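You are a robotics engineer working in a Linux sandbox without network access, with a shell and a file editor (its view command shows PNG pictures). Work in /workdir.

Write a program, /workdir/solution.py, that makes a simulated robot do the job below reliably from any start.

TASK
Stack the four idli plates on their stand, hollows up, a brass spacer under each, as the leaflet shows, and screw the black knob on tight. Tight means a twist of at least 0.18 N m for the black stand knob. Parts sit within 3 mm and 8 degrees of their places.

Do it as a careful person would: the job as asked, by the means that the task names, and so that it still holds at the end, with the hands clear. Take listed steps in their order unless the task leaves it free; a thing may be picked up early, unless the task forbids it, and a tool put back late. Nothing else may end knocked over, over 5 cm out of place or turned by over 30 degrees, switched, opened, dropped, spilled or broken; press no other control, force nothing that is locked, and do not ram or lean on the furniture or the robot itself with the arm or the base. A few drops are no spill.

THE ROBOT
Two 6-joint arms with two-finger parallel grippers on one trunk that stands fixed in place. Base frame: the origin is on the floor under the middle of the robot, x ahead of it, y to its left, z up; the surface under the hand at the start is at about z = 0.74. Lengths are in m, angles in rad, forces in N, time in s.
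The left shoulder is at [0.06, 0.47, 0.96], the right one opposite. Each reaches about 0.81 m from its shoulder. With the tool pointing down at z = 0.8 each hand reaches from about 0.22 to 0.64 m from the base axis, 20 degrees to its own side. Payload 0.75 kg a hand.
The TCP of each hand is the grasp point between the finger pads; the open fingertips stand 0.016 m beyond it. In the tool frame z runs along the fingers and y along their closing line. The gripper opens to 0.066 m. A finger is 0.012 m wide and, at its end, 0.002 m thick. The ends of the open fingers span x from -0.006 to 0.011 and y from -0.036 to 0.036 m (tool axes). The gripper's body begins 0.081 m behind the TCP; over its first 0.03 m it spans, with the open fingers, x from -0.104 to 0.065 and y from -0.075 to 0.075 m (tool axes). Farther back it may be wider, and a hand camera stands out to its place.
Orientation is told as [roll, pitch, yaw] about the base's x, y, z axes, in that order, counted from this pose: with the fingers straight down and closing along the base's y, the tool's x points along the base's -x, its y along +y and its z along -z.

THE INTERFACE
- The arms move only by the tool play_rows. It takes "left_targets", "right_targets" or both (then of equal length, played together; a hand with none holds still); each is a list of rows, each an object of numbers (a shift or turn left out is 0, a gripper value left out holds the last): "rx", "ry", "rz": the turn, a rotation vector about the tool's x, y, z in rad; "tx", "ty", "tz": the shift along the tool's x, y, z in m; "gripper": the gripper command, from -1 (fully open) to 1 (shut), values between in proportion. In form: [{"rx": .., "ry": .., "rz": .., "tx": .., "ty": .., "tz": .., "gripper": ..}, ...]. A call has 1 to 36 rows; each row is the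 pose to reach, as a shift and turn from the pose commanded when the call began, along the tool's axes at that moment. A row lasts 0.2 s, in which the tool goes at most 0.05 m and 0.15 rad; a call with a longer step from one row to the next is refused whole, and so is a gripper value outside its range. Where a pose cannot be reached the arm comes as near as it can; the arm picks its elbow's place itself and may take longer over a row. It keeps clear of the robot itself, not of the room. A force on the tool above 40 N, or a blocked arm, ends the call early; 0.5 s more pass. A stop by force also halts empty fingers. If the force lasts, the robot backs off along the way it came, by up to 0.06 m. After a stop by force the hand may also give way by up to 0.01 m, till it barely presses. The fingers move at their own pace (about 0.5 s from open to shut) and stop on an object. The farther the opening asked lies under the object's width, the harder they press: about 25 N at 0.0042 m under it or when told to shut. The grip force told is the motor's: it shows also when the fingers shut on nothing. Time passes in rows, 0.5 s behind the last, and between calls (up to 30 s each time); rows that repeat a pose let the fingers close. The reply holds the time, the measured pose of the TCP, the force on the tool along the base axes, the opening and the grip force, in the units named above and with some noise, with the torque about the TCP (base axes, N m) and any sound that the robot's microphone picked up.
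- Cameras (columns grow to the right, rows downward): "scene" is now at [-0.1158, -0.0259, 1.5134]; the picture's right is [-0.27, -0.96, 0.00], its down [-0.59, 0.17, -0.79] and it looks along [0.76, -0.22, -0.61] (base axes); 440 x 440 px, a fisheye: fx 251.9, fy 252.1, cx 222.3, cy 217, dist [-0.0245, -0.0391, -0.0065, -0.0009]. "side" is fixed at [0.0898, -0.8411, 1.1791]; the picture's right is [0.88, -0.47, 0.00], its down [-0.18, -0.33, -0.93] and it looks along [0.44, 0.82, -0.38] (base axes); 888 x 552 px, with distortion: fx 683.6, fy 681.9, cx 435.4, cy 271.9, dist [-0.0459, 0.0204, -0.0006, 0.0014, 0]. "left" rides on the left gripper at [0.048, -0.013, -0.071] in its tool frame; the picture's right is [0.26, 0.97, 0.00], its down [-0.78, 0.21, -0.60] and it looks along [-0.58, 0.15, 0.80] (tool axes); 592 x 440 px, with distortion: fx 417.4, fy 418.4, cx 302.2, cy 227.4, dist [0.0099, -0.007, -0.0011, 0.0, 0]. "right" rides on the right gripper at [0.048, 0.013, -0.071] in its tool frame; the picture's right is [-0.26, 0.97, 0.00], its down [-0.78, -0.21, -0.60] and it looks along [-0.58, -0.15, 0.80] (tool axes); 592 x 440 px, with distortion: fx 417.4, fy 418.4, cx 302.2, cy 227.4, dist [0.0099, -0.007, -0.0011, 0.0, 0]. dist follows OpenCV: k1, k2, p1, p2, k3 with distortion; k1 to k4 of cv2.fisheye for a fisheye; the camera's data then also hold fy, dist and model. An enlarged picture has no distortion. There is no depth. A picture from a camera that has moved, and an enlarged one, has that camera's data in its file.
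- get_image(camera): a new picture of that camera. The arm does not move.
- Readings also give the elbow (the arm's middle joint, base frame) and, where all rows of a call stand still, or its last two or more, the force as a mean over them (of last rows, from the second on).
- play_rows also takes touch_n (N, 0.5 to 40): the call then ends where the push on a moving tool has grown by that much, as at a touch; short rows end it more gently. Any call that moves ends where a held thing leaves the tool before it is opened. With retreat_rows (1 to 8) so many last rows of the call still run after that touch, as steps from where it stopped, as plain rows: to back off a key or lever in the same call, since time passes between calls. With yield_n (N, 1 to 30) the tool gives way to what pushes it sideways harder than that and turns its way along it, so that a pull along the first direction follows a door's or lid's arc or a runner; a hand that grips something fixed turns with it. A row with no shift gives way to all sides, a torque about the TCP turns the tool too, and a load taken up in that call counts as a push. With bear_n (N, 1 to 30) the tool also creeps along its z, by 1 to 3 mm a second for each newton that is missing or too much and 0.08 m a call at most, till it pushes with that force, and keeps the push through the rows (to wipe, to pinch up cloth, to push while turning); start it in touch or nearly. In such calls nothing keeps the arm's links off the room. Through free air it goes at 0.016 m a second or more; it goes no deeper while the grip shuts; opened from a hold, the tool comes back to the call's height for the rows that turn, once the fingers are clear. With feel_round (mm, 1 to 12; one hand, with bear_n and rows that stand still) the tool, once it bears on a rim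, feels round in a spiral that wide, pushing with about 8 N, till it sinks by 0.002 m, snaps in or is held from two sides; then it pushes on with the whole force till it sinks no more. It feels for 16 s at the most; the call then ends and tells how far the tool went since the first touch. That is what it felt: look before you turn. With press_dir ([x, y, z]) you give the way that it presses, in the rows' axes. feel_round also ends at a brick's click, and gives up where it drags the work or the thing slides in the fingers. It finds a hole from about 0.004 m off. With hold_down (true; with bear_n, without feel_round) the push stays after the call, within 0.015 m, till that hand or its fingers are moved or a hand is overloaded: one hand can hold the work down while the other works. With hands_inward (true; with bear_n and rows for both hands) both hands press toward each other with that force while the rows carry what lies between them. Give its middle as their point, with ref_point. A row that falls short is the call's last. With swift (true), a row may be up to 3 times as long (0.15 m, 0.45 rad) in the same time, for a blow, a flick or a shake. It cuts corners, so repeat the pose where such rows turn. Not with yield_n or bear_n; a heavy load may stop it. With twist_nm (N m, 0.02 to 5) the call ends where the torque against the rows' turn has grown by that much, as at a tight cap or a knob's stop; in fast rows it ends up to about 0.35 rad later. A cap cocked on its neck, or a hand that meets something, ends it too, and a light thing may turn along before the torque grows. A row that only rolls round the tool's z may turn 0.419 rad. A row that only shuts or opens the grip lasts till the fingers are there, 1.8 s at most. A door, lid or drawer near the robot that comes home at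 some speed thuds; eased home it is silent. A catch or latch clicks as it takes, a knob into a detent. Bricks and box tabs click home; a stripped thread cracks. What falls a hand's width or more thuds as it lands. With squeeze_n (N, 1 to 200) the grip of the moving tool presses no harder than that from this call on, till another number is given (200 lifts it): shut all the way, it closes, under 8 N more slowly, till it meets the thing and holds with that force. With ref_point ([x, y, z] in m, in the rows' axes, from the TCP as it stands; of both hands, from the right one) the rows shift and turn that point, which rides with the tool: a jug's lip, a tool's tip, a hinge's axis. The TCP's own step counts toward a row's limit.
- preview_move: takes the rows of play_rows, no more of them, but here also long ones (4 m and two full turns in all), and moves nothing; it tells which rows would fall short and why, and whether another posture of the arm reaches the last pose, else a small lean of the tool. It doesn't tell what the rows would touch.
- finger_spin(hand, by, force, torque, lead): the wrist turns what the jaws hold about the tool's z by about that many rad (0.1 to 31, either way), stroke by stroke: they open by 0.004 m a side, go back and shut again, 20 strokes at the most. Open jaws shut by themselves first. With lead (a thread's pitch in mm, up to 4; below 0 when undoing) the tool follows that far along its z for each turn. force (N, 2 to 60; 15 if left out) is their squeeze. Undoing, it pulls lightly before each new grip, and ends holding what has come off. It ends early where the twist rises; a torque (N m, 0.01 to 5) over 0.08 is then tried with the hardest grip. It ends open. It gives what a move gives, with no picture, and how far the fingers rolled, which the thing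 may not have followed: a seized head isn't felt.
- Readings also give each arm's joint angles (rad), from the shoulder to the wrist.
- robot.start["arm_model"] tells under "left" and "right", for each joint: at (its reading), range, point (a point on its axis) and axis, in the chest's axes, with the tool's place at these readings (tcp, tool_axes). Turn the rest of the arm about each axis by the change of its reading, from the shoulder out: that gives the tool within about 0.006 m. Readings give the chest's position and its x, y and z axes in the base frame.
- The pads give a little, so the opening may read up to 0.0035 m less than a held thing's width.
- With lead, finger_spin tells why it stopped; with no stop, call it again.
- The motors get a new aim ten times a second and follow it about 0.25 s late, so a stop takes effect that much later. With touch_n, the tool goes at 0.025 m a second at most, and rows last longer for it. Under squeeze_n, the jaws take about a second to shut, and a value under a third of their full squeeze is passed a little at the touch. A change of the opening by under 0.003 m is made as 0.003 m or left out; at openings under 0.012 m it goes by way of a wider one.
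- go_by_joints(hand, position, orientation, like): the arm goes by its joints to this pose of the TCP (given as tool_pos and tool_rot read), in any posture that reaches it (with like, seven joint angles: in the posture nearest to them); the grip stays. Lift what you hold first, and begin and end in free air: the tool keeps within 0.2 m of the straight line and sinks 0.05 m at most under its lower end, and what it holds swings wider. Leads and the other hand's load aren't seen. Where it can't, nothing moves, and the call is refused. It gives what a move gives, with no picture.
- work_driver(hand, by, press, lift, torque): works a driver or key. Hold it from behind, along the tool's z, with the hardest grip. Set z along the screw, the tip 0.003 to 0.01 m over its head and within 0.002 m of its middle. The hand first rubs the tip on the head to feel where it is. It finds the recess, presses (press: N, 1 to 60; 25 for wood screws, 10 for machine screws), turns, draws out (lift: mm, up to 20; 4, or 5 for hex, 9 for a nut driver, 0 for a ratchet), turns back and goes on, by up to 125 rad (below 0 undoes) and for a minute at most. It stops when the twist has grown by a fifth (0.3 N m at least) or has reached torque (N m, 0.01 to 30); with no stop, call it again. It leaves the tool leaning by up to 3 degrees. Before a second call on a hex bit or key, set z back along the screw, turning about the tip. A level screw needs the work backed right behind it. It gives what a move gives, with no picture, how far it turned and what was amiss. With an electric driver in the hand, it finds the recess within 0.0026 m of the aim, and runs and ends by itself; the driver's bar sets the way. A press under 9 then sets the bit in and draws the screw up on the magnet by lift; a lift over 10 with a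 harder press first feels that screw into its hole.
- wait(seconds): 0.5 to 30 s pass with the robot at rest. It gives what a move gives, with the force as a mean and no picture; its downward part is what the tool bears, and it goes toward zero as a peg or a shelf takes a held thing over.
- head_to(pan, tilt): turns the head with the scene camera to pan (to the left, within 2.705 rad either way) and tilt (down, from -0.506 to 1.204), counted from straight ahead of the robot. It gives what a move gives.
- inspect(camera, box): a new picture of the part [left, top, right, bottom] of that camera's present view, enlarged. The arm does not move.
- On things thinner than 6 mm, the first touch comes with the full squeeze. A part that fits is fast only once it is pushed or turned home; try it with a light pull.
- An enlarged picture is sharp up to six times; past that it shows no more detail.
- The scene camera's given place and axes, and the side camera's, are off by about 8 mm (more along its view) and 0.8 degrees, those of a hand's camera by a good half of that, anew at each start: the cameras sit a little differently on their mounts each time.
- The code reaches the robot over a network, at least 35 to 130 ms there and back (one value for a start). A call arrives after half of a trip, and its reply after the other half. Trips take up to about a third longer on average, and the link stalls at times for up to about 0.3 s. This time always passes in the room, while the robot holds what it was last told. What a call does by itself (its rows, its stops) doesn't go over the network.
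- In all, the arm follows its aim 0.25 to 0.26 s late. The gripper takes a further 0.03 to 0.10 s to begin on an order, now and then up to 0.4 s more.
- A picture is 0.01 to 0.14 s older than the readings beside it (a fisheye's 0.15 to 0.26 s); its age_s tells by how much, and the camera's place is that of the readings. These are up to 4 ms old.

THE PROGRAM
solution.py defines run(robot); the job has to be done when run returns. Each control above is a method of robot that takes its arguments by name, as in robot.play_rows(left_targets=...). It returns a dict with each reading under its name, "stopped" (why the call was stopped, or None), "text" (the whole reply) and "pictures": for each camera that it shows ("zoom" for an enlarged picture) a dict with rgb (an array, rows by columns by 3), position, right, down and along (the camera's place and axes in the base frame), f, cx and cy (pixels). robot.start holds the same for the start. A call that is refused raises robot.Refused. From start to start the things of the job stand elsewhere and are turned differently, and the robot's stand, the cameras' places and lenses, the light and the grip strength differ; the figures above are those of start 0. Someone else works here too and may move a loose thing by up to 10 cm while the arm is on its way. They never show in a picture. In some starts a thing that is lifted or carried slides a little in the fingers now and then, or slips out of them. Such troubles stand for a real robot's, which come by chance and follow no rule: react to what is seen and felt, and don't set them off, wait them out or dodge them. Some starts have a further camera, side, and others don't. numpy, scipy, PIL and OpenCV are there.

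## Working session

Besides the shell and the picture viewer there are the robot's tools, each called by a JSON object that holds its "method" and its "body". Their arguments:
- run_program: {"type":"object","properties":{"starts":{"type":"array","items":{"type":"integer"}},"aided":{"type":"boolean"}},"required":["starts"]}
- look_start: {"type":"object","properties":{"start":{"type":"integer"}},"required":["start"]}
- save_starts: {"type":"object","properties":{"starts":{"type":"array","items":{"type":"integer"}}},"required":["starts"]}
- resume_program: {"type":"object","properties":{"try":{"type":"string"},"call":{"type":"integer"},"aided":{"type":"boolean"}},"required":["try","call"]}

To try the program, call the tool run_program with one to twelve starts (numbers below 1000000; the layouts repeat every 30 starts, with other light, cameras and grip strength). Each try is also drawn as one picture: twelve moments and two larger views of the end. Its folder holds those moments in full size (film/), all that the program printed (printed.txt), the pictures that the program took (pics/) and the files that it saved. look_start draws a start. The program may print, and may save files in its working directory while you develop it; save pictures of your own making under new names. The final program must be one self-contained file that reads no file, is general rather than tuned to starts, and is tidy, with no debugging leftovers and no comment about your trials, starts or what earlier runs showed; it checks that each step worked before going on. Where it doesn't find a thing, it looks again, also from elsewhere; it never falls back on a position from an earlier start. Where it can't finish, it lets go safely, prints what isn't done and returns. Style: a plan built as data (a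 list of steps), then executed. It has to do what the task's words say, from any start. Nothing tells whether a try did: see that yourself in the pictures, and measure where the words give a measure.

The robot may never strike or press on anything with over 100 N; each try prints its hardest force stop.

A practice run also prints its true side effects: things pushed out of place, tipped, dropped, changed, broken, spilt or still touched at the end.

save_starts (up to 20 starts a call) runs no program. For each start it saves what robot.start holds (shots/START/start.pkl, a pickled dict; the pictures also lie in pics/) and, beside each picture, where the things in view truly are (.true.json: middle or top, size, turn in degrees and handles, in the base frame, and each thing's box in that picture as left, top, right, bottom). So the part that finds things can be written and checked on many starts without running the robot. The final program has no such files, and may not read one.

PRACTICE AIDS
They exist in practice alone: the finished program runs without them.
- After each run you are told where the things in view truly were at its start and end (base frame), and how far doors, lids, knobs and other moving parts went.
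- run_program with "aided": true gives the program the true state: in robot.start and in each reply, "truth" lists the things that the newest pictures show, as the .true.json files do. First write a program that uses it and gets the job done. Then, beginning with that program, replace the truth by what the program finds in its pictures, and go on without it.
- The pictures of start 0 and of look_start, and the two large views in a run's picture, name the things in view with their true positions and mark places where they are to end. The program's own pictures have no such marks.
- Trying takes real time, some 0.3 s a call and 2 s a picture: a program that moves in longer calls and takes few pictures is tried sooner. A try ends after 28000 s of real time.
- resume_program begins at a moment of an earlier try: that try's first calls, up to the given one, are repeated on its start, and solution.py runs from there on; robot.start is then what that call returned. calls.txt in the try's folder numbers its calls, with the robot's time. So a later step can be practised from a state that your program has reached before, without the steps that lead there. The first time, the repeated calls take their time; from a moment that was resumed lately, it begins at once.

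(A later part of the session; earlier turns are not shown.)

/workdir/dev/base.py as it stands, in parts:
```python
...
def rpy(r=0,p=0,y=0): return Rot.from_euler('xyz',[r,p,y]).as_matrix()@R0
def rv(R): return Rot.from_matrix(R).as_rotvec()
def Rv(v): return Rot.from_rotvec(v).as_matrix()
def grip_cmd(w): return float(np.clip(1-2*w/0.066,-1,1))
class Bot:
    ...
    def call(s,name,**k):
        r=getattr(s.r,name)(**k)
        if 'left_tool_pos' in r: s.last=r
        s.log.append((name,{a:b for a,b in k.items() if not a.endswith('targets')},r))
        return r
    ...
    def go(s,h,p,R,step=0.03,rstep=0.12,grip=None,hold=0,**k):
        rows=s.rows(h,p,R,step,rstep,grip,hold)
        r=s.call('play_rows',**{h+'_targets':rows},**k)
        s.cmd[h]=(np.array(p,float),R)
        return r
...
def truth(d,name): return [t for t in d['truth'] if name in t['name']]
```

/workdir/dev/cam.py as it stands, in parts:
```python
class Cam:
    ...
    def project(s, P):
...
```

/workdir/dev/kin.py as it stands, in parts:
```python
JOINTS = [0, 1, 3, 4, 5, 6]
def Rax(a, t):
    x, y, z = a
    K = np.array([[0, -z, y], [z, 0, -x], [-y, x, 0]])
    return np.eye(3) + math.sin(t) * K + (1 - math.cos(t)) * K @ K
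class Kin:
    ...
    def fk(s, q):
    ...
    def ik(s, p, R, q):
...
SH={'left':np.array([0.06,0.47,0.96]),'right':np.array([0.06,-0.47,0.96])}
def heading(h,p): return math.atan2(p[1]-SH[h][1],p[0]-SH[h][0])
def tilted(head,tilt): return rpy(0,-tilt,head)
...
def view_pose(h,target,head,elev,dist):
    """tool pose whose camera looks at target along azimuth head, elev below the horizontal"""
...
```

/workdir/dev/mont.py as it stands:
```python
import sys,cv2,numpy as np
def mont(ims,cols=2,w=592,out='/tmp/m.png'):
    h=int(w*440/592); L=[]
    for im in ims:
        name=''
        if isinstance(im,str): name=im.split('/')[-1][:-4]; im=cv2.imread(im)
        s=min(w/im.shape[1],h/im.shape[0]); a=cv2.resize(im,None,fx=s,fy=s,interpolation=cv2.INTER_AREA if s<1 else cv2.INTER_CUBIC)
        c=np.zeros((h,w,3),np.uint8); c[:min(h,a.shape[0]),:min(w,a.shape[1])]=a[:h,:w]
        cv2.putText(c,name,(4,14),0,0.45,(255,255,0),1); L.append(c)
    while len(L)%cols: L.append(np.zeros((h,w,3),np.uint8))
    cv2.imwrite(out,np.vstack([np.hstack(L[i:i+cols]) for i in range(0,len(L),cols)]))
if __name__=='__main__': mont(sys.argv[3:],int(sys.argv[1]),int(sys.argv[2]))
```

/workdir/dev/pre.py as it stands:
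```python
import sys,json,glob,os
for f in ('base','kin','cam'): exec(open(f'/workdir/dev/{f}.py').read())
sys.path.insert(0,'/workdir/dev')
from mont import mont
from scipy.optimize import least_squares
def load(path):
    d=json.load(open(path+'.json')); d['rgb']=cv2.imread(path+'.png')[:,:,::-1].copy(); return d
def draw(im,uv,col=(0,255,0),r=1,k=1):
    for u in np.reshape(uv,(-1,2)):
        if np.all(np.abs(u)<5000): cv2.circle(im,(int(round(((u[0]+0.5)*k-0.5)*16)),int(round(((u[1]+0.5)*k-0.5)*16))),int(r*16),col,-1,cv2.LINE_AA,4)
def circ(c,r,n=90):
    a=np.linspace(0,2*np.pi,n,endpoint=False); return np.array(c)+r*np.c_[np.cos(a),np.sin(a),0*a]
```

View /tmp/m.png

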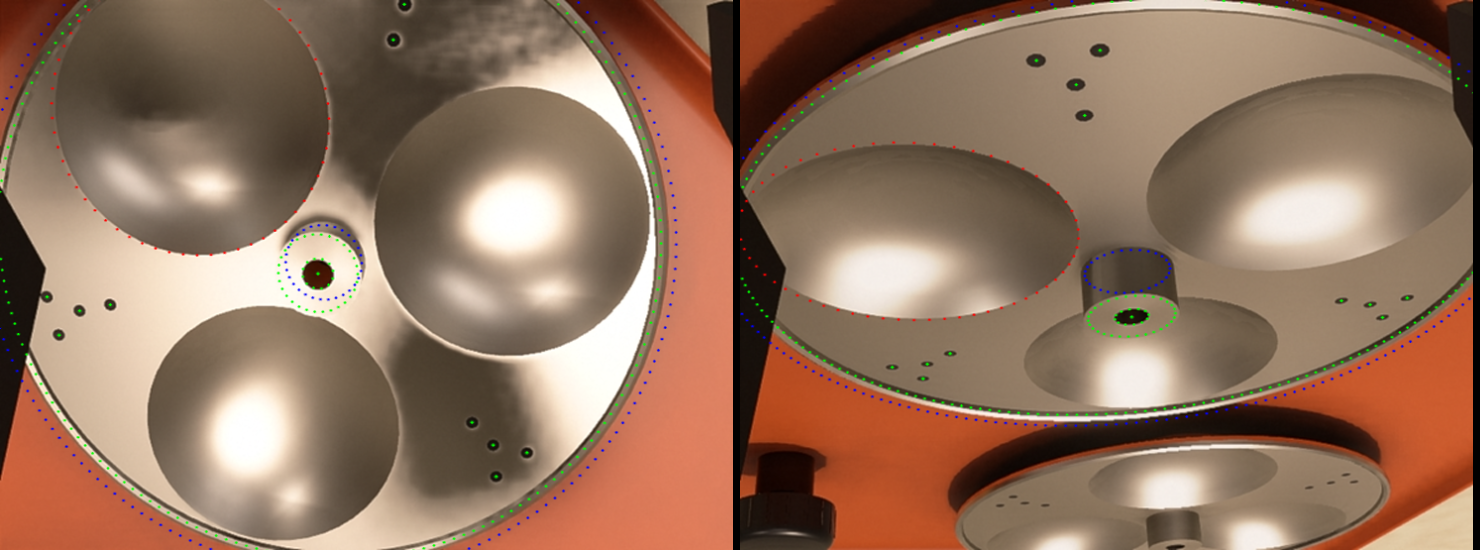

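```bash
cd /workdir/dev; cat > vis1.py <<'EOF'
from scipy.optimize import least_squares
UP = np.array([0.0, 0.0, 1.0])
def unit(v): return np.asarray(v, float) / np.linalg.norm(v)
def Rz(a): return Rax(UP, a)
def wrap(a, period=2 * math.pi): return (a + period / 2) % period - period / 2
def frame_of(axis):
    """the smallest rotation that takes the vertical to this axis"""
    w = np.cross(UP, axis)
    return Rv(w * (math.atan2(np.linalg.norm(w), axis[2]) / max(np.linalg.norm(w), 1e-9)))
THIRD = 2 * math.pi / 3
VENT_GROUP = np.array([[0.054, 0, 0], [0.062, 0, 0], [0.069, 0.005, 0], [0.069, -0.005, 0]])
VENTS = np.vstack([VENT_GROUP @ Rz(k * THIRD).T for k in range(3)])
HUB_TOP = 0.0108

def flat_view(cam, centre, half, res, axes=np.eye(3)):
    g = np.arange(-half, half + res / 2, res)
    P = centre + g[None, :, None] * axes[:, 0] + g[:, None, None] * axes[:, 1]
    uv = cam.project(P).astype(np.float32)
    px = res * cam.f[0] / np.linalg.norm(centre - cam.pos)
    src = cam.rgb.astype(np.float32)
    if px > 1.3: src = cv2.GaussianBlur(src, (0, 0), 0.4 * px)
    img = cv2.remap(src, uv[..., 0], uv[..., 1], cv2.INTER_LINEAR, borderMode=cv2.BORDER_REPLICATE)
    seen = (uv[..., 0] > 1) & (uv[..., 0] < cam.w - 2) & (uv[..., 1] > 1) & (uv[..., 1] < cam.h - 2)
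    return img, seen

def dark_spots(img, seen, sigma, least):
    G = cv2.GaussianBlur(np.log(img.mean(2) + 12), (0, 0), sigma)
    xx, yy = cv2.Sobel(G, -1, 2, 0, ksize=1), cv2.Sobel(G, -1, 0, 2, ksize=1)
    xy = cv2.Sobel(G, -1, 1, 1, ksize=3) / 4
    weak = ((xx + yy) / 2 - np.hypot((xx - yy) / 2, xy)) * sigma ** 2
    S = np.sqrt(np.maximum(xx * yy - xy ** 2, 0)) * (weak > 0)
    peak = (S == cv2.dilate(S, np.ones((5, 5)))) & (weak > least) & seen
    peak[:1] = peak[-1:] = peak[:, :1] = peak[:, -1:] = False
    y, x = np.nonzero(peak)
    order = np.argsort(-weak[y, x])[:400]
    y, x = y[order], x[order]
    def shift(a, b): return np.clip((b - a) / 2 / np.maximum(2 * S[y, x] - a - b, 1e-9), -1, 1)
    return np.c_[x + shift(S[y, x - 1], S[y, x + 1]), y + shift(S[y - 1, x], S[y + 1, x])], weak[y, x]

def plate_points(x, model=VENTS):
    return model @ (Rv([x[3], x[4], 0]) @ Rz(x[5])).T + x[:3]

def find_plates(cam, centre, half=0.13, axis=UP, tilt_sd=0.06):
    res = 0.0004
    centre = np.array(centre, float)
    A = frame_of(axis)
    img, seen = flat_view(cam, centre, half, res, A)
    xy, _ = dark_spots(img, seen, 0.0012 / res, 0.012)
    if len(xy) < 7: return []
    xy = xy * res - half
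    uv = cam.project(centre + xy @ A[:, :2].T)
    z = xy[:, 0] + 1j * xy[:, 1]
    groups = []
    for i, j in zip(*np.nonzero(np.abs(np.abs(z[:, None] - z) - 0.008) < 0.002)):
        out = z[j] - z[i]
        miss = [np.abs(z - (z[j] + out * (7 + 5j * s) / 8)) for s in (1, -1)]
        if max(m.min() for m in miss) < 0.0017:
            ids = [i, j, miss[0].argmin(), miss[1].argmin()]
            way = (z[ids[2]] + z[ids[3]]) / 2 - z[i]
            groups.append((ids, z[j] - 0.062 * way / abs(way), np.angle(way)))
    tilt0 = rv(A)[:2]
    found = []
    for ids, mid, yaw in groups:
        pairs = dict(enumerate(ids))
        for ids2, mid2, yaw2 in groups:
            k = int(round((yaw2 - yaw) / THIRD)) % 3
            if k and abs(mid2 - mid) < 0.035 and abs(wrap(yaw2 - yaw, THIRD)) < 0.35 and 4 * k not in pairs:
                pairs.update({4 * k + n: b for n, b in enumerate(ids2)})
        x = np.r_[centre + A[:, :2] @ [mid.real, mid.imag], tilt0, yaw]
        x0 = x.copy()
        if any(np.linalg.norm(x[:3] - f['centre']) < 0.04 for f in found): continue
        scale = cam.f[0] / np.linalg.norm(x[:3] - cam.pos)
        for gate in (0.003, 0.0012, 0.0006, 0):
            m, b = list(pairs), list(pairs.values())
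            fit = least_squares(lambda x: np.r_[(cam.project(plate_points(x)[m]) - uv[b]).ravel() / 0.15,
                                                (x[:3] - x0[:3]) / 0.03, (x[3:5] - tilt0) / tilt_sd],
                                x, loss='soft_l1', x_scale=[0.01] * 3 + [0.1] * 3)
            x = fit.x
            D = np.linalg.norm(cam.project(plate_points(x))[:, None] - uv, axis=2)
            if gate: pairs = {n: D[n].argmin() for n in range(12) if D[n].min() < max(gate * scale, 1.0)}
            if len(pairs) < 4: break
        if len(pairs) >= 7:
            rms = math.sqrt(np.mean([D[n, b] ** 2 for n, b in pairs.items()]))
            R = Rv([x[3], x[4], 0]) @ Rz(x[5])
            cov = np.linalg.inv(fit.jac.T @ fit.jac)
            found.append(dict(centre=x[:3], axis=R[:, 2], R=R, yaw=x[5], n=len(pairs), rms=rms, sd=np.sqrt(np.diag(cov))))
    return sorted(found, key=lambda f: np.linalg.norm(f['centre'] - centre))
EOF
sed -i "s/('base','kin','cam')/('base','kin','cam','vis1')/" pre.py
cat > /tmp/t.py <<'EOF'
exec(open('/workdir/dev/pre.py').read())
R='/workdir/runs/005_start0/pics/'
for n in ['002_right','005_right','008_right','011_right','014_right','003_zoom','009_zoom']:
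    t=time.time(); F=find_plates(Cam(load(R+n)),[0.423,-0.373,0.756])
    print(n,round(time.time()-t,2),[(f['centre'],np.degrees(f['axis'][:2]),round(math.degrees(f['yaw'])%120,2),f['n'],round(f['rms'],2),f['sd'][:3]*1e3) for f in F])
EOF
python3 /tmp/t.py
cat > e3.py <<'EOF'
def run(robot):
    b=Bot(robot); D=math.radians
    K={h:Kin(robot.start,h) for h in SH}
    PL=[np.array(t['centre']) for t in truth(robot.start,'plate')]
    tags=[]
    def pic(h,tag,pl=None):
        r=b.call('get_image',camera=h); tags.append((h,tag,pl,{k:v for k,v in b.last.items() if k.startswith(h)},b.cmd[h],r['pictures'][h]))
    for h in ('right','left'):
        sg=1 if h=='left' else -1
        mine=sorted([p for p in PL if p[1]*sg>0],key=lambda p:p[0])
        pl=mine[0]; hd=heading(h,pl)
        for a in (-1.8,-0.9,0,0.9,1.8):
            b.go(h,pl+[0,0,0.14],tilted(hd+a*0.999,0),rstep=0.14); 
            b.go(h,pl+[0,0,0.14],tilted(hd+a,0))
            if a==-1.8: pass
        for pl in mine:
            hd=heading(h,pl)
            for dh,el,d in [(0,75,0.25),(0,53,0.2),(0,30,0.22),(0.8,55,0.22),(-0.8,55,0.22),(0,40,0.33)]:
                p,R=view_pose(h,pl,hd+dh,D(el),d)
                if np.linalg.norm(p-R[:,2]*0.2-SH[h])>0.59: continue
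                b.go(h,p,R); pic(h,'view',pl)
        pl=mine[0]; hd=heading(h,pl)
        p,R=view_pose(h,pl,hd,D(45),0.22); b.go(h,p,R); pic(h,'hyst',pl)
        for ax in range(3):
            for d in (0.004,0.004,-0.004,-0.004,-0.004,0.004):
                p=p+np.eye(3)[ax]*d; b.go(h,p,R); pic(h,'hyst',pl)
        q=np.array([0.42,sg*0.1,0.93]); R=tilted(-sg*0.6,0)
        b.go(h,[p[0],p[1],0.97],R); b.go(h,q+[0,0,0.06],R)
        for w in (0.066,0.05,0.034,0.018,0.0):
            b.go(h,q+[0,0,0.06],R,grip=grip_cmd(w),hold=2); pic(h,'finger')
        b.go(h,pl+[0,0,0.25],tilted(hd,0),grip=-1)
        p0=pl+[0,0,0.16]-0.0*np.array([math.cos(hd),math.sin(hd),0])
        for a in (-1.6,-0.8,0,0.8,1.6,0):
            b.go(h,p0,tilted(hd+a,0)@Rv([0,0,0]),rstep=0.14); pic(h,'roll',pl)
        b.go(h,[0.3,sg*0.35,1.0],tilted(hd,0))
    pickle.dump((robot.start,tags),open('cal.pkl','wb'))
EOF
python3 - <<'EOF'
s=open('/workdir/dev/e3.py').read()
i=s.index("        for a in (-1.8"); j=s.index("        for pl in mine")
s=s[:i]+s[j:]
# roll about an axis that passes beyond the plate's near side, so that the plate stays in view
s=s.replace("p0=pl+[0,0,0.16]-0.0*np.array([math.cos(hd),math.sin(hd),0])","p0=pl+[0,0,0.13]-0.07*np.array([math.cos(hd),math.sin(hd),0])").replace("(-1.6,-0.8,0,0.8,1.6,0)","(-1.0,-0.5,0,0.5,1.0,0)")
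open('/workdir/dev/e3.py','w').write(s)
EOF
cat base.py kin.py e3.py > ../solution.py
```

```text
002_right 0.25 [(array([ 0.4225, -0.3878,  0.7603]), array([1.4176, 3.0084]), 80.49, 12, 0.27, array([0.0404, 0.0468, 0.4025]))]
005_right 0.13 [(array([ 0.4178, -0.3841,  0.753 ]), array([2.3424, 1.4888]), 80.87, 12, 0.05, array([0.1047, 0.0335, 0.1689]))]
008_right 0.09 [(array([ 0.4209, -0.3674,  0.752 ]), array([ 2.2239, -1.5974]), 82.19, 12, 0.05, array([0.1238, 0.046 , 0.087 ]))]
011_right 0.1 [(array([ 0.4224, -0.3803,  0.7532]), array([3.0264, 0.2814]), 80.72, 9, 0.15, array([0.0326, 0.0927, 0.1649]))]
014_right 0.09 [(array([ 0.4165, -0.3813,  0.7563]), array([2.186 , 1.6106]), 80.92, 12, 0.05, array([0.0364, 0.04  , 0.0742]))]
003_zoom 0.09 [(array([ 0.4226, -0.3877,  0.7596]), array([0.4811, 2.5027]), 80.61, 9, 0.47, array([0.0353, 0.0326, 0.3075]))]
009_zoom 0.09 [(array([ 0.4208, -0.3672,  0.7522]), array([ 2.1976, -1.6023]), 82.25, 12, 0.03, array([0.0609, 0.0227, 0.0427]))]
```

{"method": "run_program", "body": {"starts": [0,2,4], "aided": true}}

```text
start 0: the program ran to its end; ended at 143 s after 172 calls; force stops 0; side effects: none; picture: runs/006_start0/film.png
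truly, at the start (base frame, m): idli stand foot middle [0.461, 0.003, 0.83], turned 43.0 degrees; brass spacer middle [0.402, 0.192, 0.751], turned -91.0 degrees; idli plate middle [0.443, 0.329, 0.755], turned -91.0 degrees; brass spacer middle [0.389, -0.234, 0.751], turned -92.0 degrees; idli plate middle [0.423, -0.373, 0.755], turned -67.0 degrees; brass spacer middle [0.462, 0.192, 0.751], turned -91.0 degrees; idli plate middle [0.636, 0.313, 0.755], turned -178.0 degrees; brass spacer middle [0.436, -0.224, 0.751], turned 87.0 degrees; idli plate middle [0.6, -0.308, 0.755], turned -17.0 degrees; black stand knob middle [0.575, -0.446, 0.758], turned 173.0 degrees; green drying tray middle [0.528, 0.285, 0.746], turned -91.0 degrees; orange drying tray middle [0.51, -0.334, 0.746], turned -92.0 degrees
truly, at the end (base frame, m): idli stand foot middle [0.461, 0.003, 0.83], turned 43.0 degrees; brass spacer middle [0.402, 0.192, 0.751], turned -91.0 degrees; idli plate middle [0.443, 0.329, 0.755], turned -91.0 degrees; brass spacer middle [0.389, -0.234, 0.751], turned -92.0 degrees; idli plate middle [0.423, -0.373, 0.755], turned -67.0 degrees; brass spacer middle [0.462, 0.192, 0.751], turned -91.0 degrees; idli plate middle [0.636, 0.313, 0.755], turned -178.0 degrees; brass spacer middle [0.436, -0.224, 0.751], turned 87.0 degrees; idli plate middle [0.6, -0.308, 0.755], turned -17.0 degrees; black stand knob middle [0.575, -0.446, 0.758], turned 173.0 degrees; orange drying tray middle [0.51, -0.334, 0.746], turned -92.0 degrees; green drying tray middle [0.528, 0.285, 0.746], turned -91.0 degrees

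start 2: the program ran to its end; ended at 138 s after 176 calls; force stops 0; side effects: none; picture: runs/006_start2/film.png
truly, at the start (base frame, m): idli stand foot middle [0.358, 0.027, 0.83], turned 172.0 degrees; brass spacer middle [0.282, 0.197, 0.751], turned -91.0 degrees; idli plate middle [0.324, 0.334, 0.755], turned -91.0 degrees; brass spacer middle [0.374, -0.217, 0.751], turned -22.0 degrees; idli plate middle [0.332, -0.351, 0.755], turned -64.0 degrees; brass spacer middle [0.342, 0.196, 0.751], turned -91.0 degrees; idli plate middle [0.513, 0.252, 0.755], turned -5.0 degrees; brass spacer middle [0.332, -0.218, 0.751], turned -33.0 degrees; idli plate middle [0.505, -0.275, 0.755], turned -14.0 degrees; black stand knob middle [0.475, -0.403, 0.758], turned -89.0 degrees; orange drying tray middle [0.417, -0.307, 0.746], turned -89.0 degrees; green drying tray middle [0.409, 0.29, 0.746], turned -91.0 degrees; idli stand leaflet middle [0.732, -0.093, 0.873], turned -91.0 degrees
truly, at the end (base frame, m): idli stand foot middle [0.358, 0.027, 0.83], turned 172.0 degrees; brass spacer middle [0.282, 0.197, 0.751], turned -91.0 degrees; idli plate middle [0.324, 0.334, 0.755], turned -91.0 degrees; brass spacer middle [0.374, -0.217, 0.751], turned -22.0 degrees; idli plate middle [0.332, -0.351, 0.755], turned -64.0 degrees; brass spacer middle [0.342, 0.196, 0.751], turned -91.0 degrees; idli plate middle [0.513, 0.252, 0.755], turned -5.0 degrees; brass spacer middle [0.332, -0.218, 0.751], turned -33.0 degrees; idli plate middle [0.505, -0.275, 0.755], turned -14.0 degrees; black stand knob middle [0.475, -0.403, 0.758], turned -89.0 degrees; orange drying tray middle [0.417, -0.307, 0.746], turned -89.0 degrees; green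 drying tray middle [0.409, 0.29, 0.746], turned -91.0 degrees

start 4: the program ran to its end; ended at 133 s after 174 calls; force stops 0; side effects: none; picture: runs/006_start4/film.png
truly, at the start (base frame, m): idli stand foot middle [0.52, -0.128, 0.83], turned 126.0 degrees; brass spacer middle [0.381, 0.08, 0.751], turned -89.0 degrees; idli plate middle [0.417, 0.218, 0.755], turned -89.0 degrees; brass spacer middle [0.392, -0.312, 0.751], turned -92.0 degrees; idli plate middle [0.426, -0.45, 0.755], turned -67.0 degrees; brass spacer middle [0.441, 0.082, 0.751], turned -89.0 degrees; idli plate middle [0.593, 0.149, 0.755], turned -39.0 degrees; brass spacer middle [0.452, -0.314, 0.751], turned -92.0 degrees; idli plate middle [0.602, -0.384, 0.755], turned -17.0 degrees; black stand knob middle [0.565, -0.511, 0.758], turned -92.0 degrees; orange drying tray middle [0.513, -0.411, 0.746], turned -92.0 degrees; green drying tray middle [0.504, 0.178, 0.746], turned -89.0 degrees
truly, at the end (base frame, m): idli stand foot middle [0.52, -0.128, 0.83], turned 126.0 degrees; brass spacer middle [0.381, 0.08, 0.751], turned -89.0 degrees; idli plate middle [0.417, 0.218, 0.755], turned -89.0 degrees; brass spacer middle [0.392, -0.312, 0.751], turned -92.0 degrees; idli plate middle [0.426, -0.45, 0.755], turned -67.0 degrees; brass spacer middle [0.441, 0.082, 0.751], turned -89.0 degrees; idli plate middle [0.593, 0.149, 0.755], turned -39.0 degrees; brass spacer middle [0.452, -0.314, 0.751], turned -92.0 degrees; idli plate middle [0.602, -0.384, 0.755], turned -17.0 degrees; black stand knob middle [0.565, -0.511, 0.758], turned -92.0 degrees; orange drying tray middle [0.513, -0.411, 0.746], turned -92.0 degrees; green drying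 tray middle [0.504, 0.178, 0.746], turned -89.0 degrees
```

```bash
ls /workdir/runs
```

```text
002_start0
003_start0
004_start0
005_start0
006_start0
006_start2
006_start4
```

```bash
cd /workdir/dev; cat > /tmp/t.py <<'EOF'
exec(open('/workdir/dev/pre.py').read())
out={}
for s in (0,2,4):
    st,tags=pickle.load(open(f'/workdir/runs/006_start{s}/cal.pkl','rb'))
    TP={tuple(t['centre']):t for t in truth(st,'plate')}
    L=[]
    for h,tag,pl,rd,cmd,pic in tags:
        if pl is None: continue
        c=Cam(pic); F=find_plates(c,pl,0.12)
        q=np.array(rd[h+'_joint angles'])[JOINTS]
        if not F: print(s,h,tag,'none',q); continue
        f=F[0]
        L.append((h,tag,pl,TP[tuple(pl)]['yaw'],q,np.array(rd[h+'_tool_pos']),rpy(*rd[h+'_tool_rot']),cmd,c.pos,c.R,f))
        if s==0 and h=='right' or tag=='view' and s==2 and h=='left': print(s,h,tag,q.round(2),np.round((f['centre']-pl)*1e3,1),np.degrees(f['axis'][:2]).round(2),round((math.degrees(f['yaw'])-TP[tuple(pl)]['yaw'])%120,1),f['n'],round(f['rms'],2))
    out[s]=(st['arm_model'],L)
pickle.dump(out,open('/tmp/cal.pkl','wb'))
EOF
python3 /tmp/t.py
```

```text
0 right view [ 0.38  0.25  1.79 -0.18  1.45 -0.45] [ -0.8 -14.9   4.8] [0.83 2.66] 27.6 12 0.07
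0 right view [ 0.26  0.11  2.23  0.01  0.81 -0.27] [-4.1 -8.6 -0.6] [2.39 1.48] 27.9 12 0.04
0 right view [ 0.18 -0.08  2.71  0.81  0.16 -1.03] [-3.   4.1 -4.1] [ 2.42 -1.37] 29.1 12 0.05
0 right view [ 0.1   0.12  2.14 -0.02  0.89 -1.21] [-0.9 -7.5 -0.6] [2.22 1.52] 27.9 10 0.07
0 right view [0.42 0.12 2.13 0.04 0.92 0.67] [-7.4 -8.7  1.2] [2.13 1.56] 27.9 12 0.05
0 right view [ 0.2  -0.61  2.66  0.09  0.86 -0.3 ] [ -7.6 -11.5  -8.5] [2.63 0.81] 28.0 12 0.06
0 right view [ 0.29  0.61  1.4   0.01  1.13 -0.26] [-4.2 -9.5 -1.2] [2.23 1.76] 27.7 12 0.05
0 right view [ 0.26  0.38  2.01  0.26  0.37 -0.44] [-4.4 -2.8 -6.9] [2.73 0.09] 28.5 10 0.13
0 right view [ 0.19  0.65  1.25 -0.02  1.24 -1.15] [-0.2 -8.7 -1.1] [1.99 1.83] 27.6 12 0.04
0 right view [0.39 0.67 1.23 0.03 1.27 0.62] [-7.9 -9.3  0.8] [2.   1.72] 27.6 10 0.08
0 right view [ 0.26  0.06  2.06  0.09  0.8  -0.28] [ -7.1 -11.4  -8.9] [2.53 0.91] 28.0 12 0.06
0 right hyst [ 0.24 -0.04  2.43  0.09  0.62 -0.3 ] [-5.5 -7.2 -3.3] [2.59 0.89] 28.1 12 0.06
0 right hyst [ 0.23 -0.04  2.43  0.09  0.62 -0.31] [-5.1 -6.9 -3.2] [2.58 0.9 ] 28.2 12 0.05
0 right hyst [ 0.23 -0.04  2.42  0.09  0.62 -0.31] [-5.2 -6.9 -3.4] [2.58 0.87] 28.1 12 0.08
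0 right hyst [ 0.23 -0.04  2.42  0.09  0.62 -0.31] [-5.2 -6.9 -3.4] [2.6  0.87] 28.1 12 0.07
0 right hyst [ 0.23 -0.04  2.43  0.09  0.62 -0.31] [-5.2 -7.1 -3.4] [2.56 0.87] 28.1 12 0.05
0 right hyst [ 0.23 -0.05  2.44  0.09  0.61 -0.31] [-5.1 -7.3 -3.7] [2.56 0.88] 28.1 12 0.07
0 right hyst [ 0.23 -0.05  2.44  0.09  0.61 -0.31] [-5.1 -7.2 -3.7] [2.56 0.86] 28.1 12 0.04
0 right hyst [ 0.25 -0.05  2.44  0.08  0.61 -0.29] [-5.3 -7.3 -3.3] [2.56 0.91] 28.1 12 0.06
0 right hyst [ 0.26 -0.05  2.44  0.08  0.61 -0.27] [-5.4 -7.6 -3.4] [2.54 0.95] 28.1 12 0.06
0 right hyst [ 0.25 -0.05  2.44  0.08  0.61 -0.29] [-5.2 -7.4 -3.5] [2.52 0.91] 28.1 12 0.05
0 right hyst [ 0.24 -0.05  2.44  0.08  0.61 -0.3 ] [-5.  -7.3 -3.4] [2.56 0.91] 28.1 12 0.05
0 right hyst [ 0.22 -0.05  2.44  0.09  0.61 -0.32] [-5.2 -6.7 -3.5] [2.57 0.84] 28.1 12 0.04
0 right hyst [ 0.23 -0.05  2.44  0.09  0.61 -0.31] [-5.4 -7.2 -3.5] [2.58 0.89] 28.1 12 0.05
0 right hyst [ 0.23 -0.05  2.44  0.09  0.63 -0.3 ] [-5.4 -7.3 -3.5] [2.61 0.92] 28.1 12 0.03
0 right hyst [ 0.23 -0.06  2.43  0.08  0.64 -0.3 ] [-5.4 -7.3 -3.5] [2.56 0.9 ] 28.1 12 0.05
0 right hyst [ 0.23 -0.07  2.43  0.08  0.63 -0.3 ] [-5.2 -7.2 -3.4] [2.57 0.88] 28.1 12 0.05
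0 right hyst [ 0.23 -0.06  2.43  0.08  0.61 -0.3 ] [-5.3 -6.9 -3.5] [2.56 0.85] 28.1 12 0.07
0 right hyst [ 0.24 -0.05  2.44  0.09  0.6  -0.3 ] [-5.3 -7.  -3.4] [2.58 0.85] 28.1 12 0.05
0 right hyst [ 0.24 -0.04  2.44  0.09  0.61 -0.3 ] [-5.1 -7.2 -3.4] [2.54 0.84] 28.2 12 0.06
0 right roll [0.26 0.02 2.18 0.02 0.95 0.98] [-7.2 -5.9 -0.3] [2.17 1.02] 27.9 9 0.06
0 right roll [0.26 0.02 2.18 0.02 0.94 0.49] [-7.4 -7.4 -0. ] [2.67 1.45] 27.8 9 0.08
0 right roll [ 0.26  0.01  2.18  0.02  0.94 -0.01] [-6.4 -9.3 -0.7] [2.41 1.46] 27.9 12 0.07
0 right roll [ 0.26  0.01  2.18  0.02  0.94 -0.51] [ -4.8 -10.3  -0.8] [2.14 1.48] 27.9 9 0.07
0 right roll [ 0.26  0.01  2.18  0.02  0.94 -1.01] [ -3.1 -10.5  -0.6] [1.93 1.76] 27.8 12 0.06
0 right roll [ 0.26  0.01  2.18  0.01  0.95 -0.02] [-6.4 -9.5 -0.5] [2.42 1.44] 27.8 12 0.05
0 left view none [ 0.356  0.199  2.103  0.007  0.85  -0.258]
0 left hyst none [ 0.328  0.054  2.306  0.075  0.641 -0.291]
2 left view [ 0.62  0.04  2.1  -0.18  1.38 -0.4 ] [ 1.5 -1.1  1. ] [-1.74 -1.46] 27.2 12 0.29
2 left view none [ 0.48  -0.113  2.51   0.     0.75  -0.258]
2 left view [ 0.4  -0.3   2.84  0.26  0.33 -0.5 ] [-3.2 -6.4  2.4] [-1.   -1.61] 26.9 10 0.06
2 left view [0.68 0.01 2.28 0.02 0.98 0.7 ] [ 6.  -3.4  2.3] [-1.01 -1.15] 27.0 12 0.07
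2 left view [ 0.32  0.01  2.28 -0.08  0.98 -1.19] [-3.9  1.   0.3] [-0.9 -1.3] 27.0 12 0.05
2 left view [ 0.44 -0.82  2.68  0.04  1.16 -0.26] [ 0.7 -0.7  2.6] [-1.14 -1.92] 27.7 12 0.07
2 left view [ 0.55  0.87  0.84 -0.22  1.89 -0.56] [ 0.  -1.4  1.2] [-0.85 -1.52] 28.1 11 0.16
2 left view [ 0.47  0.6   1.53 -0.02  1.15 -0.24] [-1.  -4.4  1. ] [-1.08 -1.45] 27.5 12 0.3
2 left view [ 0.44  0.33  2.12  0.15  0.42 -0.35] [-4.2 -8.3  2. ] [-1.13 -1.61] 27.2 12 0.09
2 left view [0.58 0.62 1.4  0.01 1.25 0.64] [ 4.4 -3.9  2.2] [-1.03 -1.37] 27.6 11 0.09
2 left view [ 0.37  0.62  1.39 -0.06  1.26 -1.14] [-4.4 -0.6 -0.7] [-1.76 -1.2 ] 27.8 9 0.16
2 left view [ 0.44  0.01  2.13  0.04  0.9  -0.25] [-1.7 -5.4  2.1] [-1.15 -1.74] 27.5 12 0.07
2 left hyst none [ 0.463 -0.199  2.555  0.026  0.75  -0.262]
2 left hyst none [ 0.473 -0.211  2.567  0.026  0.745 -0.257]
2 left hyst none [ 0.473 -0.215  2.552  0.023  0.78  -0.253]
2 left hyst none [ 0.473 -0.215  2.55   0.023  0.77  -0.253]
4 right roll none [ 0.051 -0.01   2.208  0.012  0.951  0.983]
```

```bash
cd /workdir/dev; cat > /tmp/t.py <<'EOF'
exec(open('/workdir/dev/pre.py').read())
ims=[]
for s in (0,2):
    st,tags=pickle.load(open(f'/workdir/runs/006_start{s}/cal.pkl','rb'))
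    n=0
    for h,tag,pl,rd,cmd,pic in tags:
        if pl is None or h!='left': continue
        c=Cam(pic); F=find_plates(c,pl,0.12)
        if not F and n<2:
            n+=1
            img,seen=flat_view(c,pl,0.12,0.0004); xy,w=dark_spots(img,seen,3,0.012); im=np.clip(img,0,255).astype(np.uint8)[:,:,::-1].copy(); draw(im,xy,r=1.5); ims.append(im[80:520]); print(len(xy))
mont(ims,2,600)
EOF
python3 /tmp/t.py
```

```text
400
400
400
400
```

View /tmp/m.png

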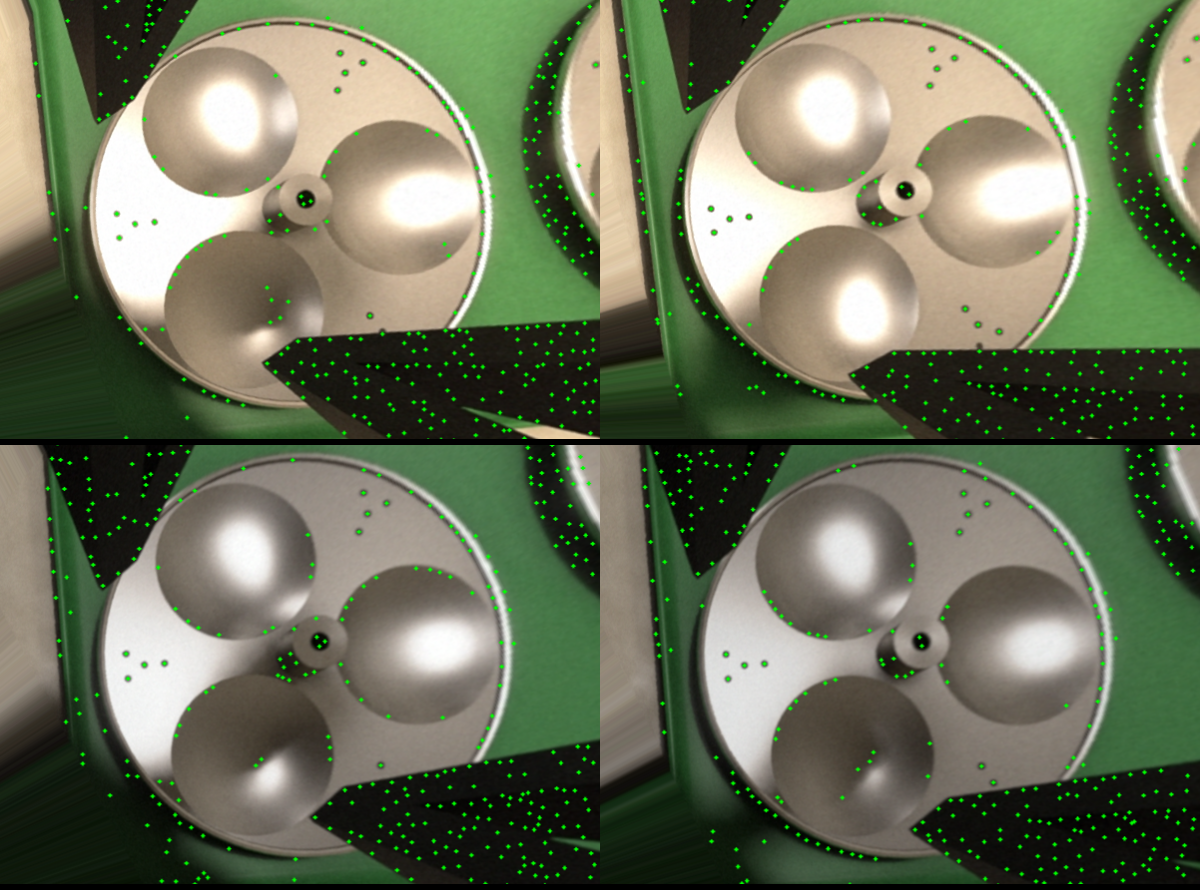

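```bash
cd /workdir/dev; python3 - <<'EOF'
s=open('vis1.py').read()
s=s.replace("np.log(img.mean(2) + 12)","np.log(img.mean(2) + 40)")
s=s.replace("peak = (S == cv2.dilate(S, np.ones((5, 5)))) & (weak > least) & seen","peak = (S == cv2.dilate(S, np.ones((5, 5)))) & (weak > least) & (weak > 0.4 * S * sigma ** 2) & seen")
s=s.replace("xy, _ = dark_spots(img, seen, 0.0012 / res, 0.012)","xy, power = dark_spots(img, seen, 0.0012 / res, 0.015)")
s=s.replace("    tilt0 = rv(A)[:2]\n","    groups.sort(key=lambda g: -power[g[0]].min())\n    tilt0 = rv(A)[:2]\n")
s=s.replace("for ids, mid, yaw in groups:\n        pairs","for ids, mid, yaw in groups[:12]:\n        pairs")
s=s.replace("sd=np.sqrt(np.diag(cov))))","sd=np.sqrt(np.diag(cov)), power=power[list(pairs.values())]))")
open('vis1.py','w').write(s)
EOF
cat > /tmp/t.py <<'EOF'
exec(open('/workdir/dev/pre.py').read())
out={};PW=[]
for s in (0,2,4):
    st,tags=pickle.load(open(f'/workdir/runs/006_start{s}/cal.pkl','rb'))
    TP={tuple(t['centre']):t for t in truth(st,'plate')}
    L=[]
    for h,tag,pl,rd,cmd,pic in tags:
        if pl is None: continue
        c=Cam(pic); F=find_plates(c,pl,0.12)
        q=np.array(rd[h+'_joint angles'])[JOINTS]
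        if not F: print(s,h,tag,'none',q); continue
        f=F[0]; PW+=list(f['power'])
        if f['rms']>0.25: print(s,h,tag,f['n'],f['rms'])
        L.append((h,tag,pl,TP[tuple(pl)]['yaw'],q,np.array(rd[h+'_tool_pos']),rpy(*rd[h+'_tool_rot']),cmd,c.pos,c.R,f))
    out[s]=(st['arm_model'],L)
pickle.dump(out,open('/tmp/cal.pkl','wb')); print(np.percentile(PW,[0,1,5,25,50,95]))
EOF
python3 /tmp/t.py
cat > /tmp/t2.py <<'EOF'
exec(open('/workdir/dev/pre.py').read())
out=pickle.load(open('/tmp/cal.pkl','rb'))
def grav(K,q):
    p,R,J=K.fk(q)
    # crude gravity torques: masses at wrist, gripper and elbow
    Rj,t=np.eye(3),np.zeros(3);P=[];A=[]
    for j in range(6):
        P.append(Rj@K.point[j]+t);A.append(Rj@K.axis[j]);r=Rax(K.axis[j],q[j]-K.at[j]);t=t+Rj@(K.point[j]-r@K.point[j]);Rj=Rj@r
    ms=[(1,0.8,(P[1]+P[2])/2),(2,0.32,(P[2]+P[3])/2),(3,0.41,(P[3]+P[4])/2),(4,0.2,P[4]+0.05*R[:,2]),(5,0.6,p-0.09*R[:,2]-0.025*R[:,0])]
    return np.array([sum(np.dot(A[j],np.cross(c-P[j],[0,0,-9.81*m])) for k,m,c in ms if k>=j) for j in range(6)])
res={}
for s,(am,L) in out.items():
  for h in SH:
    K=Kin({'arm_model':am},h); D=[l for l in L if l[0]==h and l[-1]['rms']<0.2]
    D=[l for i,l in enumerate(D) if l[1]!='hyst' or i%6==0]
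    Q=[K.ik(l[5],l[6],l[4])[0] for l in D]; G=[grav(K,q) for q in Q]
    pls=sorted({tuple(l[2]) for l in D})
    def r(x):
        o=[]
        for l,q,g in zip(D,Q,G):
            p,R,_=K.fk(q+x[:6]+np.r_[0,x[12:17]]*g+np.r_[0,x[17:22]]*np.tanh(g/0.02))
            cl=l[6].T@(l[8]-l[5]); Rl=l[6].T@l[9]; f=l[-1]
            cp=p+R@(cl+x[6:9]); cR=R@Rv(x[9:12])@Rl
            c=cp+cR@l[9].T@(f['centre']-l[8]); Rp=cR@l[9].T@f['R']
            k=pls.index(tuple(l[2]))
            o.append(np.r_[(c-l[2]-[0,0,0.001]-np.r_[x[22+3*k:24+3*k],0])*1e3/0.3,np.degrees(Rp[:2,2])/0.1,wrap(math.degrees(math.atan2(Rp[1,0],Rp[0,0]))-l[3]-27.5-x[24+3*k],120)/0.1])
        return np.r_[np.ravel(o),x[:6]/0.03,x[6:9]/0.005,x[9:12]/0.008,x[12:17]/0.02,x[17:22]/0.02,(x[22:].reshape(-1,3)/[0.0003,0.0003,0.5]).ravel()]
    S=least_squares(r,np.zeros(28),x_scale='jac'); x=S.x; e=S.fun[:6*len(D)].reshape(-1,6)*[.3,.3,.3,.1,.1,.1]
    print(s,h,len(D),'off',np.degrees(x[:6]).round(2),'mount',(x[6:9]*1e3).round(1),np.degrees(x[9:12]).round(2),'\n    flex',np.degrees(x[12:17]).round(2),'lash',np.degrees(x[17:22]).round(2),'rms',np.sqrt((e**2).mean(0)).round(2))
    res[s,h]=x
print(np.array(G)[::3].round(2))
pickle.dump(res,open('/tmp/calx.pkl','wb'))
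EOF
python3 /tmp/t2.py
```

```text
0 left view 10 0.31106421854078625
0 left view 10 0.4266642742690172
0 left hyst 12 0.2518477140589377
2 right view 11 0.3943704049211314
2 right roll 12 0.2687749825418872
2 right roll 9 0.2531350920895207
2 left view 12 0.2501813322681203
2 left view 12 0.2830973200347783
2 left hyst 10 0.2557672737022028
2 left hyst 10 0.3241234484789297
4 right roll none [ 0.051 -0.01   2.208  0.012  0.951  0.983]
[0.0271 0.0717 0.1077 0.16   0.1843 0.2939]
0 left 17 off [-1.44 -0.31  0.15  3.55 -0.2   1.02] mount [ 0.3  5.2 -2.3] [ 0.2   0.08 -0.13] 
    flex [ 0.03 -0.03  0.8   0.06 -0.  ] lash [-0.14  0.07 -0.04  0.05 -0.17] rms [0.13 0.14 0.2  0.12 0.07 0.05]
0 right 20 off [-0.2  -0.82  0.88  1.11 -2.18 -2.26] mount [-1.1  2.   1.9] [ 0.01 -0.62 -0.21] 
    flex [ 0.06 -0.04  0.59 -0.01  0.  ] lash [-0.36  0.39  0.04 -0.03  0.01] rms [0.37 0.36 0.42 0.13 0.11 0.06]
2 left 18 off [-0.75 -0.08 -0.06  1.79  0.52  0.85] mount [1.7 3.9 1.6] [ 0.37 -0.15 -0.1 ] 
    flex [ 0.   -0.03  0.92  0.32 -0.02] lash [-0.04 -0.03 -0.04 -0.03  0.01] rms [0.26 0.17 0.26 0.22 0.09 0.08]
2 right 18 off [ 0.14  0.23 -0.14 -0.72  0.57  1.24] mount [ 3.8  1.4 -6. ] [-0.02 -0.24  0.06] 
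    flex [-0.02 -0.01  0.07 -0.01 -0.01] lash [ 0.1  -0.06 -0.02 -0.02  0.08] rms [0.21 0.19 0.3  0.08 0.08 0.05]
4 left 19 off [-0.29  0.4  -0.34  0.18  1.4   1.1 ] mount [-3.9  1.  -7.9] [ 0.36  0.31 -0.1 ] 
    flex [-0.02 -0.07 -1.05  0.06  0.03] lash [ 0.18 -0.15  0.01  0.03  1.4 ] rms [0.5  0.41 0.5  0.11 0.12 0.21]
4 right 19 off [ 1.47 -0.    0.05 -4.02  0.93  3.29] mount [ 4.8  2.3 -3.4] [ 0.28 -0.11  0.18] 
    flex [ 0.02 -0.13 -1.09  0.31 -0.01] lash [-0.    0.02  0.22 -0.02 -0.26] rms [0.4  0.45 0.49 0.17 0.22 0.29]
[[ 0.    5.44  3.11  0.06 -0.14  0.  ]
 [ 0.    4.59  2.94  0.06  0.09  0.  ]
 [ 0.    7.49  3.38 -0.04  0.13  0.  ]
 [ 0.    7.72  3.53  0.07  0.1  -0.  ]
 [ 0.    3.44  2.76 -0.04  0.24  0.  ]
 [ 0.    4.18  3.12 -0.    0.14  0.  ]
 [ 0.    4.17  3.11 -0.    0.15  0.  ]]
```

```bash
cd /workdir/dev; cat > vis2.py <<'EOF'
def sample(img, uv):
    uv = np.asarray(uv, np.float32)
    flat = uv.reshape(-1, 2)
    n = len(flat)
    flat = np.vstack([flat, np.zeros((-n % 1024, 2), np.float32)]).reshape(-1, 1024, 2)
    out = cv2.remap(img, flat, None, cv2.INTER_LINEAR, borderMode=cv2.BORDER_REPLICATE)
    return out.reshape(-1, *img.shape[2:])[:n].reshape(uv.shape[:-1] + img.shape[2:])

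def in_picture(cam, uv, margin=2):
    return (uv[..., 0] > margin) & (uv[..., 0] < cam.w - 1 - margin) & (uv[..., 1] > margin) & (uv[..., 1] < cam.h - 1 - margin)

def outline(cam, edges):
    """edges: rows of point, tangent and outward direction; gives picture points and outward normals"""
    P = edges[:, 0:3]
    uv = cam.project(P)
    t = cam.project(P + 1e-5 * edges[:, 3:6]) - uv
    n = t[:, ::-1] * [1, -1] / (np.linalg.norm(t, axis=1, keepdims=True) + 1e-12)
    out = cam.project(P + 1e-5 * edges[:, 6:9]) - uv
    return uv, n * np.where((n * out).sum(1) < 0, -1, 1)[:, None]

def line_edges(a, b, out, n):
    a, b = np.array(a, float), np.array(b, float)
    s = (np.arange(n)[:, None] + 0.5) / n
    return np.hstack([a + s * (b - a), np.tile(unit(b - a), (n, 1)), np.tile(out, (n, 1))])

def edge_steps(img, uv, n, reach, signed, smooth=1.0):
    """offset along each normal to the best step in the picture, and that step's height"""
    s = np.arange(-reach - 3 * smooth, reach + 3 * smooth + 0.01, 0.5)
    t = n[:, ::-1] * [1, -1]
    prof = sum(sample(img, uv[:, None] + s[None, :, None] * n[:, None] + k * smooth * t[:, None]) for k in (-1, 0, 1)) / 3
    d = gaussian_filter1d(prof, 2 * smooth, axis=1, order=1, mode='nearest') * 5 * smooth
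    d = np.maximum(d, 0) if signed else np.sqrt((d ** 2).mean(2))
    peak = np.zeros_like(d, bool)
    peak[:, 1:-1] = (d[:, 1:-1] >= d[:, :-2]) & (d[:, 1:-1] > d[:, 2:])
    score = np.where(peak & (np.abs(s) <= reach), d * np.exp(-0.5 * (s / (0.7 * reach)) ** 2), 0)
    k = np.clip(score.argmax(1), 1, len(s) - 2)
    i = np.arange(len(uv))
    a, b, c = d[i, k - 1], d[i, k], d[i, k + 1]
    return s[k] + 0.5 * np.clip((c - a) / 2 / np.maximum(2 * b - a - c, 1e-9), -1, 1), b * (score.max(1) > 0)
EOF
sed -i '1i from scipy.ndimage import gaussian_filter1d' vis2.py
sed -i "s/'vis1')/'vis1','vis2')/" pre.py
cat > /tmp/t.py <<'EOF'
exec(open('/workdir/dev/pre.py').read())
X=pickle.load(open('/tmp/calx.pkl','rb'))
st,tags=pickle.load(open(f'/workdir/runs/006_start0/cal.pkl','rb'))
ims=[]
for h,tag,pl,rd,cmd,pic in tags:
    if tag!='finger': continue
    c=Cam(pic); p=np.array(rd[h+'_tool_pos']); R=rpy(*rd[h+'_tool_rot']); x=X[0,h]
    print(h,rd[h+'_gripper_width'],R.T@(c.pos-p),(R.T@c.R).T.ravel())
    c.pos=R.T@(c.pos-p)+x[6:9]; c.R=Rv(x[9:12])@R.T@c.R
    w=rd[h+'_gripper_width']; im=c.rgb[:,:,::-1].copy()
    for s in (1,-1):
        draw(im,c.project([[0.008,s*w/2,0.016],[-0.004,s*w/2,0.016],[0.008,s*(w/2+0.002),0.016]]),r=1.5)
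        draw(im,c.project([[-0.004-0.2*t,s*w/2,0.016-t] for t in np.linspace(0,0.05,15)]),(255,0,0),r=1.5)
        draw(im,c.project([[0.008+0.2*t,s*(w/2+0.002+0.25*t),0.016-t] for t in np.linspace(0,0.05,15)]),(0,0,255),r=1.5)
    ims.append(im)
mont([ims[i] for i in (0,2,4,5,7,9)],3,440)
EOF
python3 /tmp/t.py | cut -c1-150 | sed -n '1p;5p;6p'
```

```text
right 0.066 [ 0.0486  0.0123 -0.0709] [-0.2559  0.9667 -0.0006 -0.7755 -0.2056 -0.5969 -0.5771 -0.1523  0.8023]
right 0.0 [ 0.0485  0.0122 -0.071 ] [-0.2558  0.9667 -0.0004 -0.7763 -0.2056 -0.5959 -0.5761 -0.1521  0.8031]
left 0.066 [ 0.0486 -0.0132 -0.0704] [ 0.2558  0.9667  0.0021 -0.7757  0.2065 -0.5964 -0.577   0.1509  0.8027]
```

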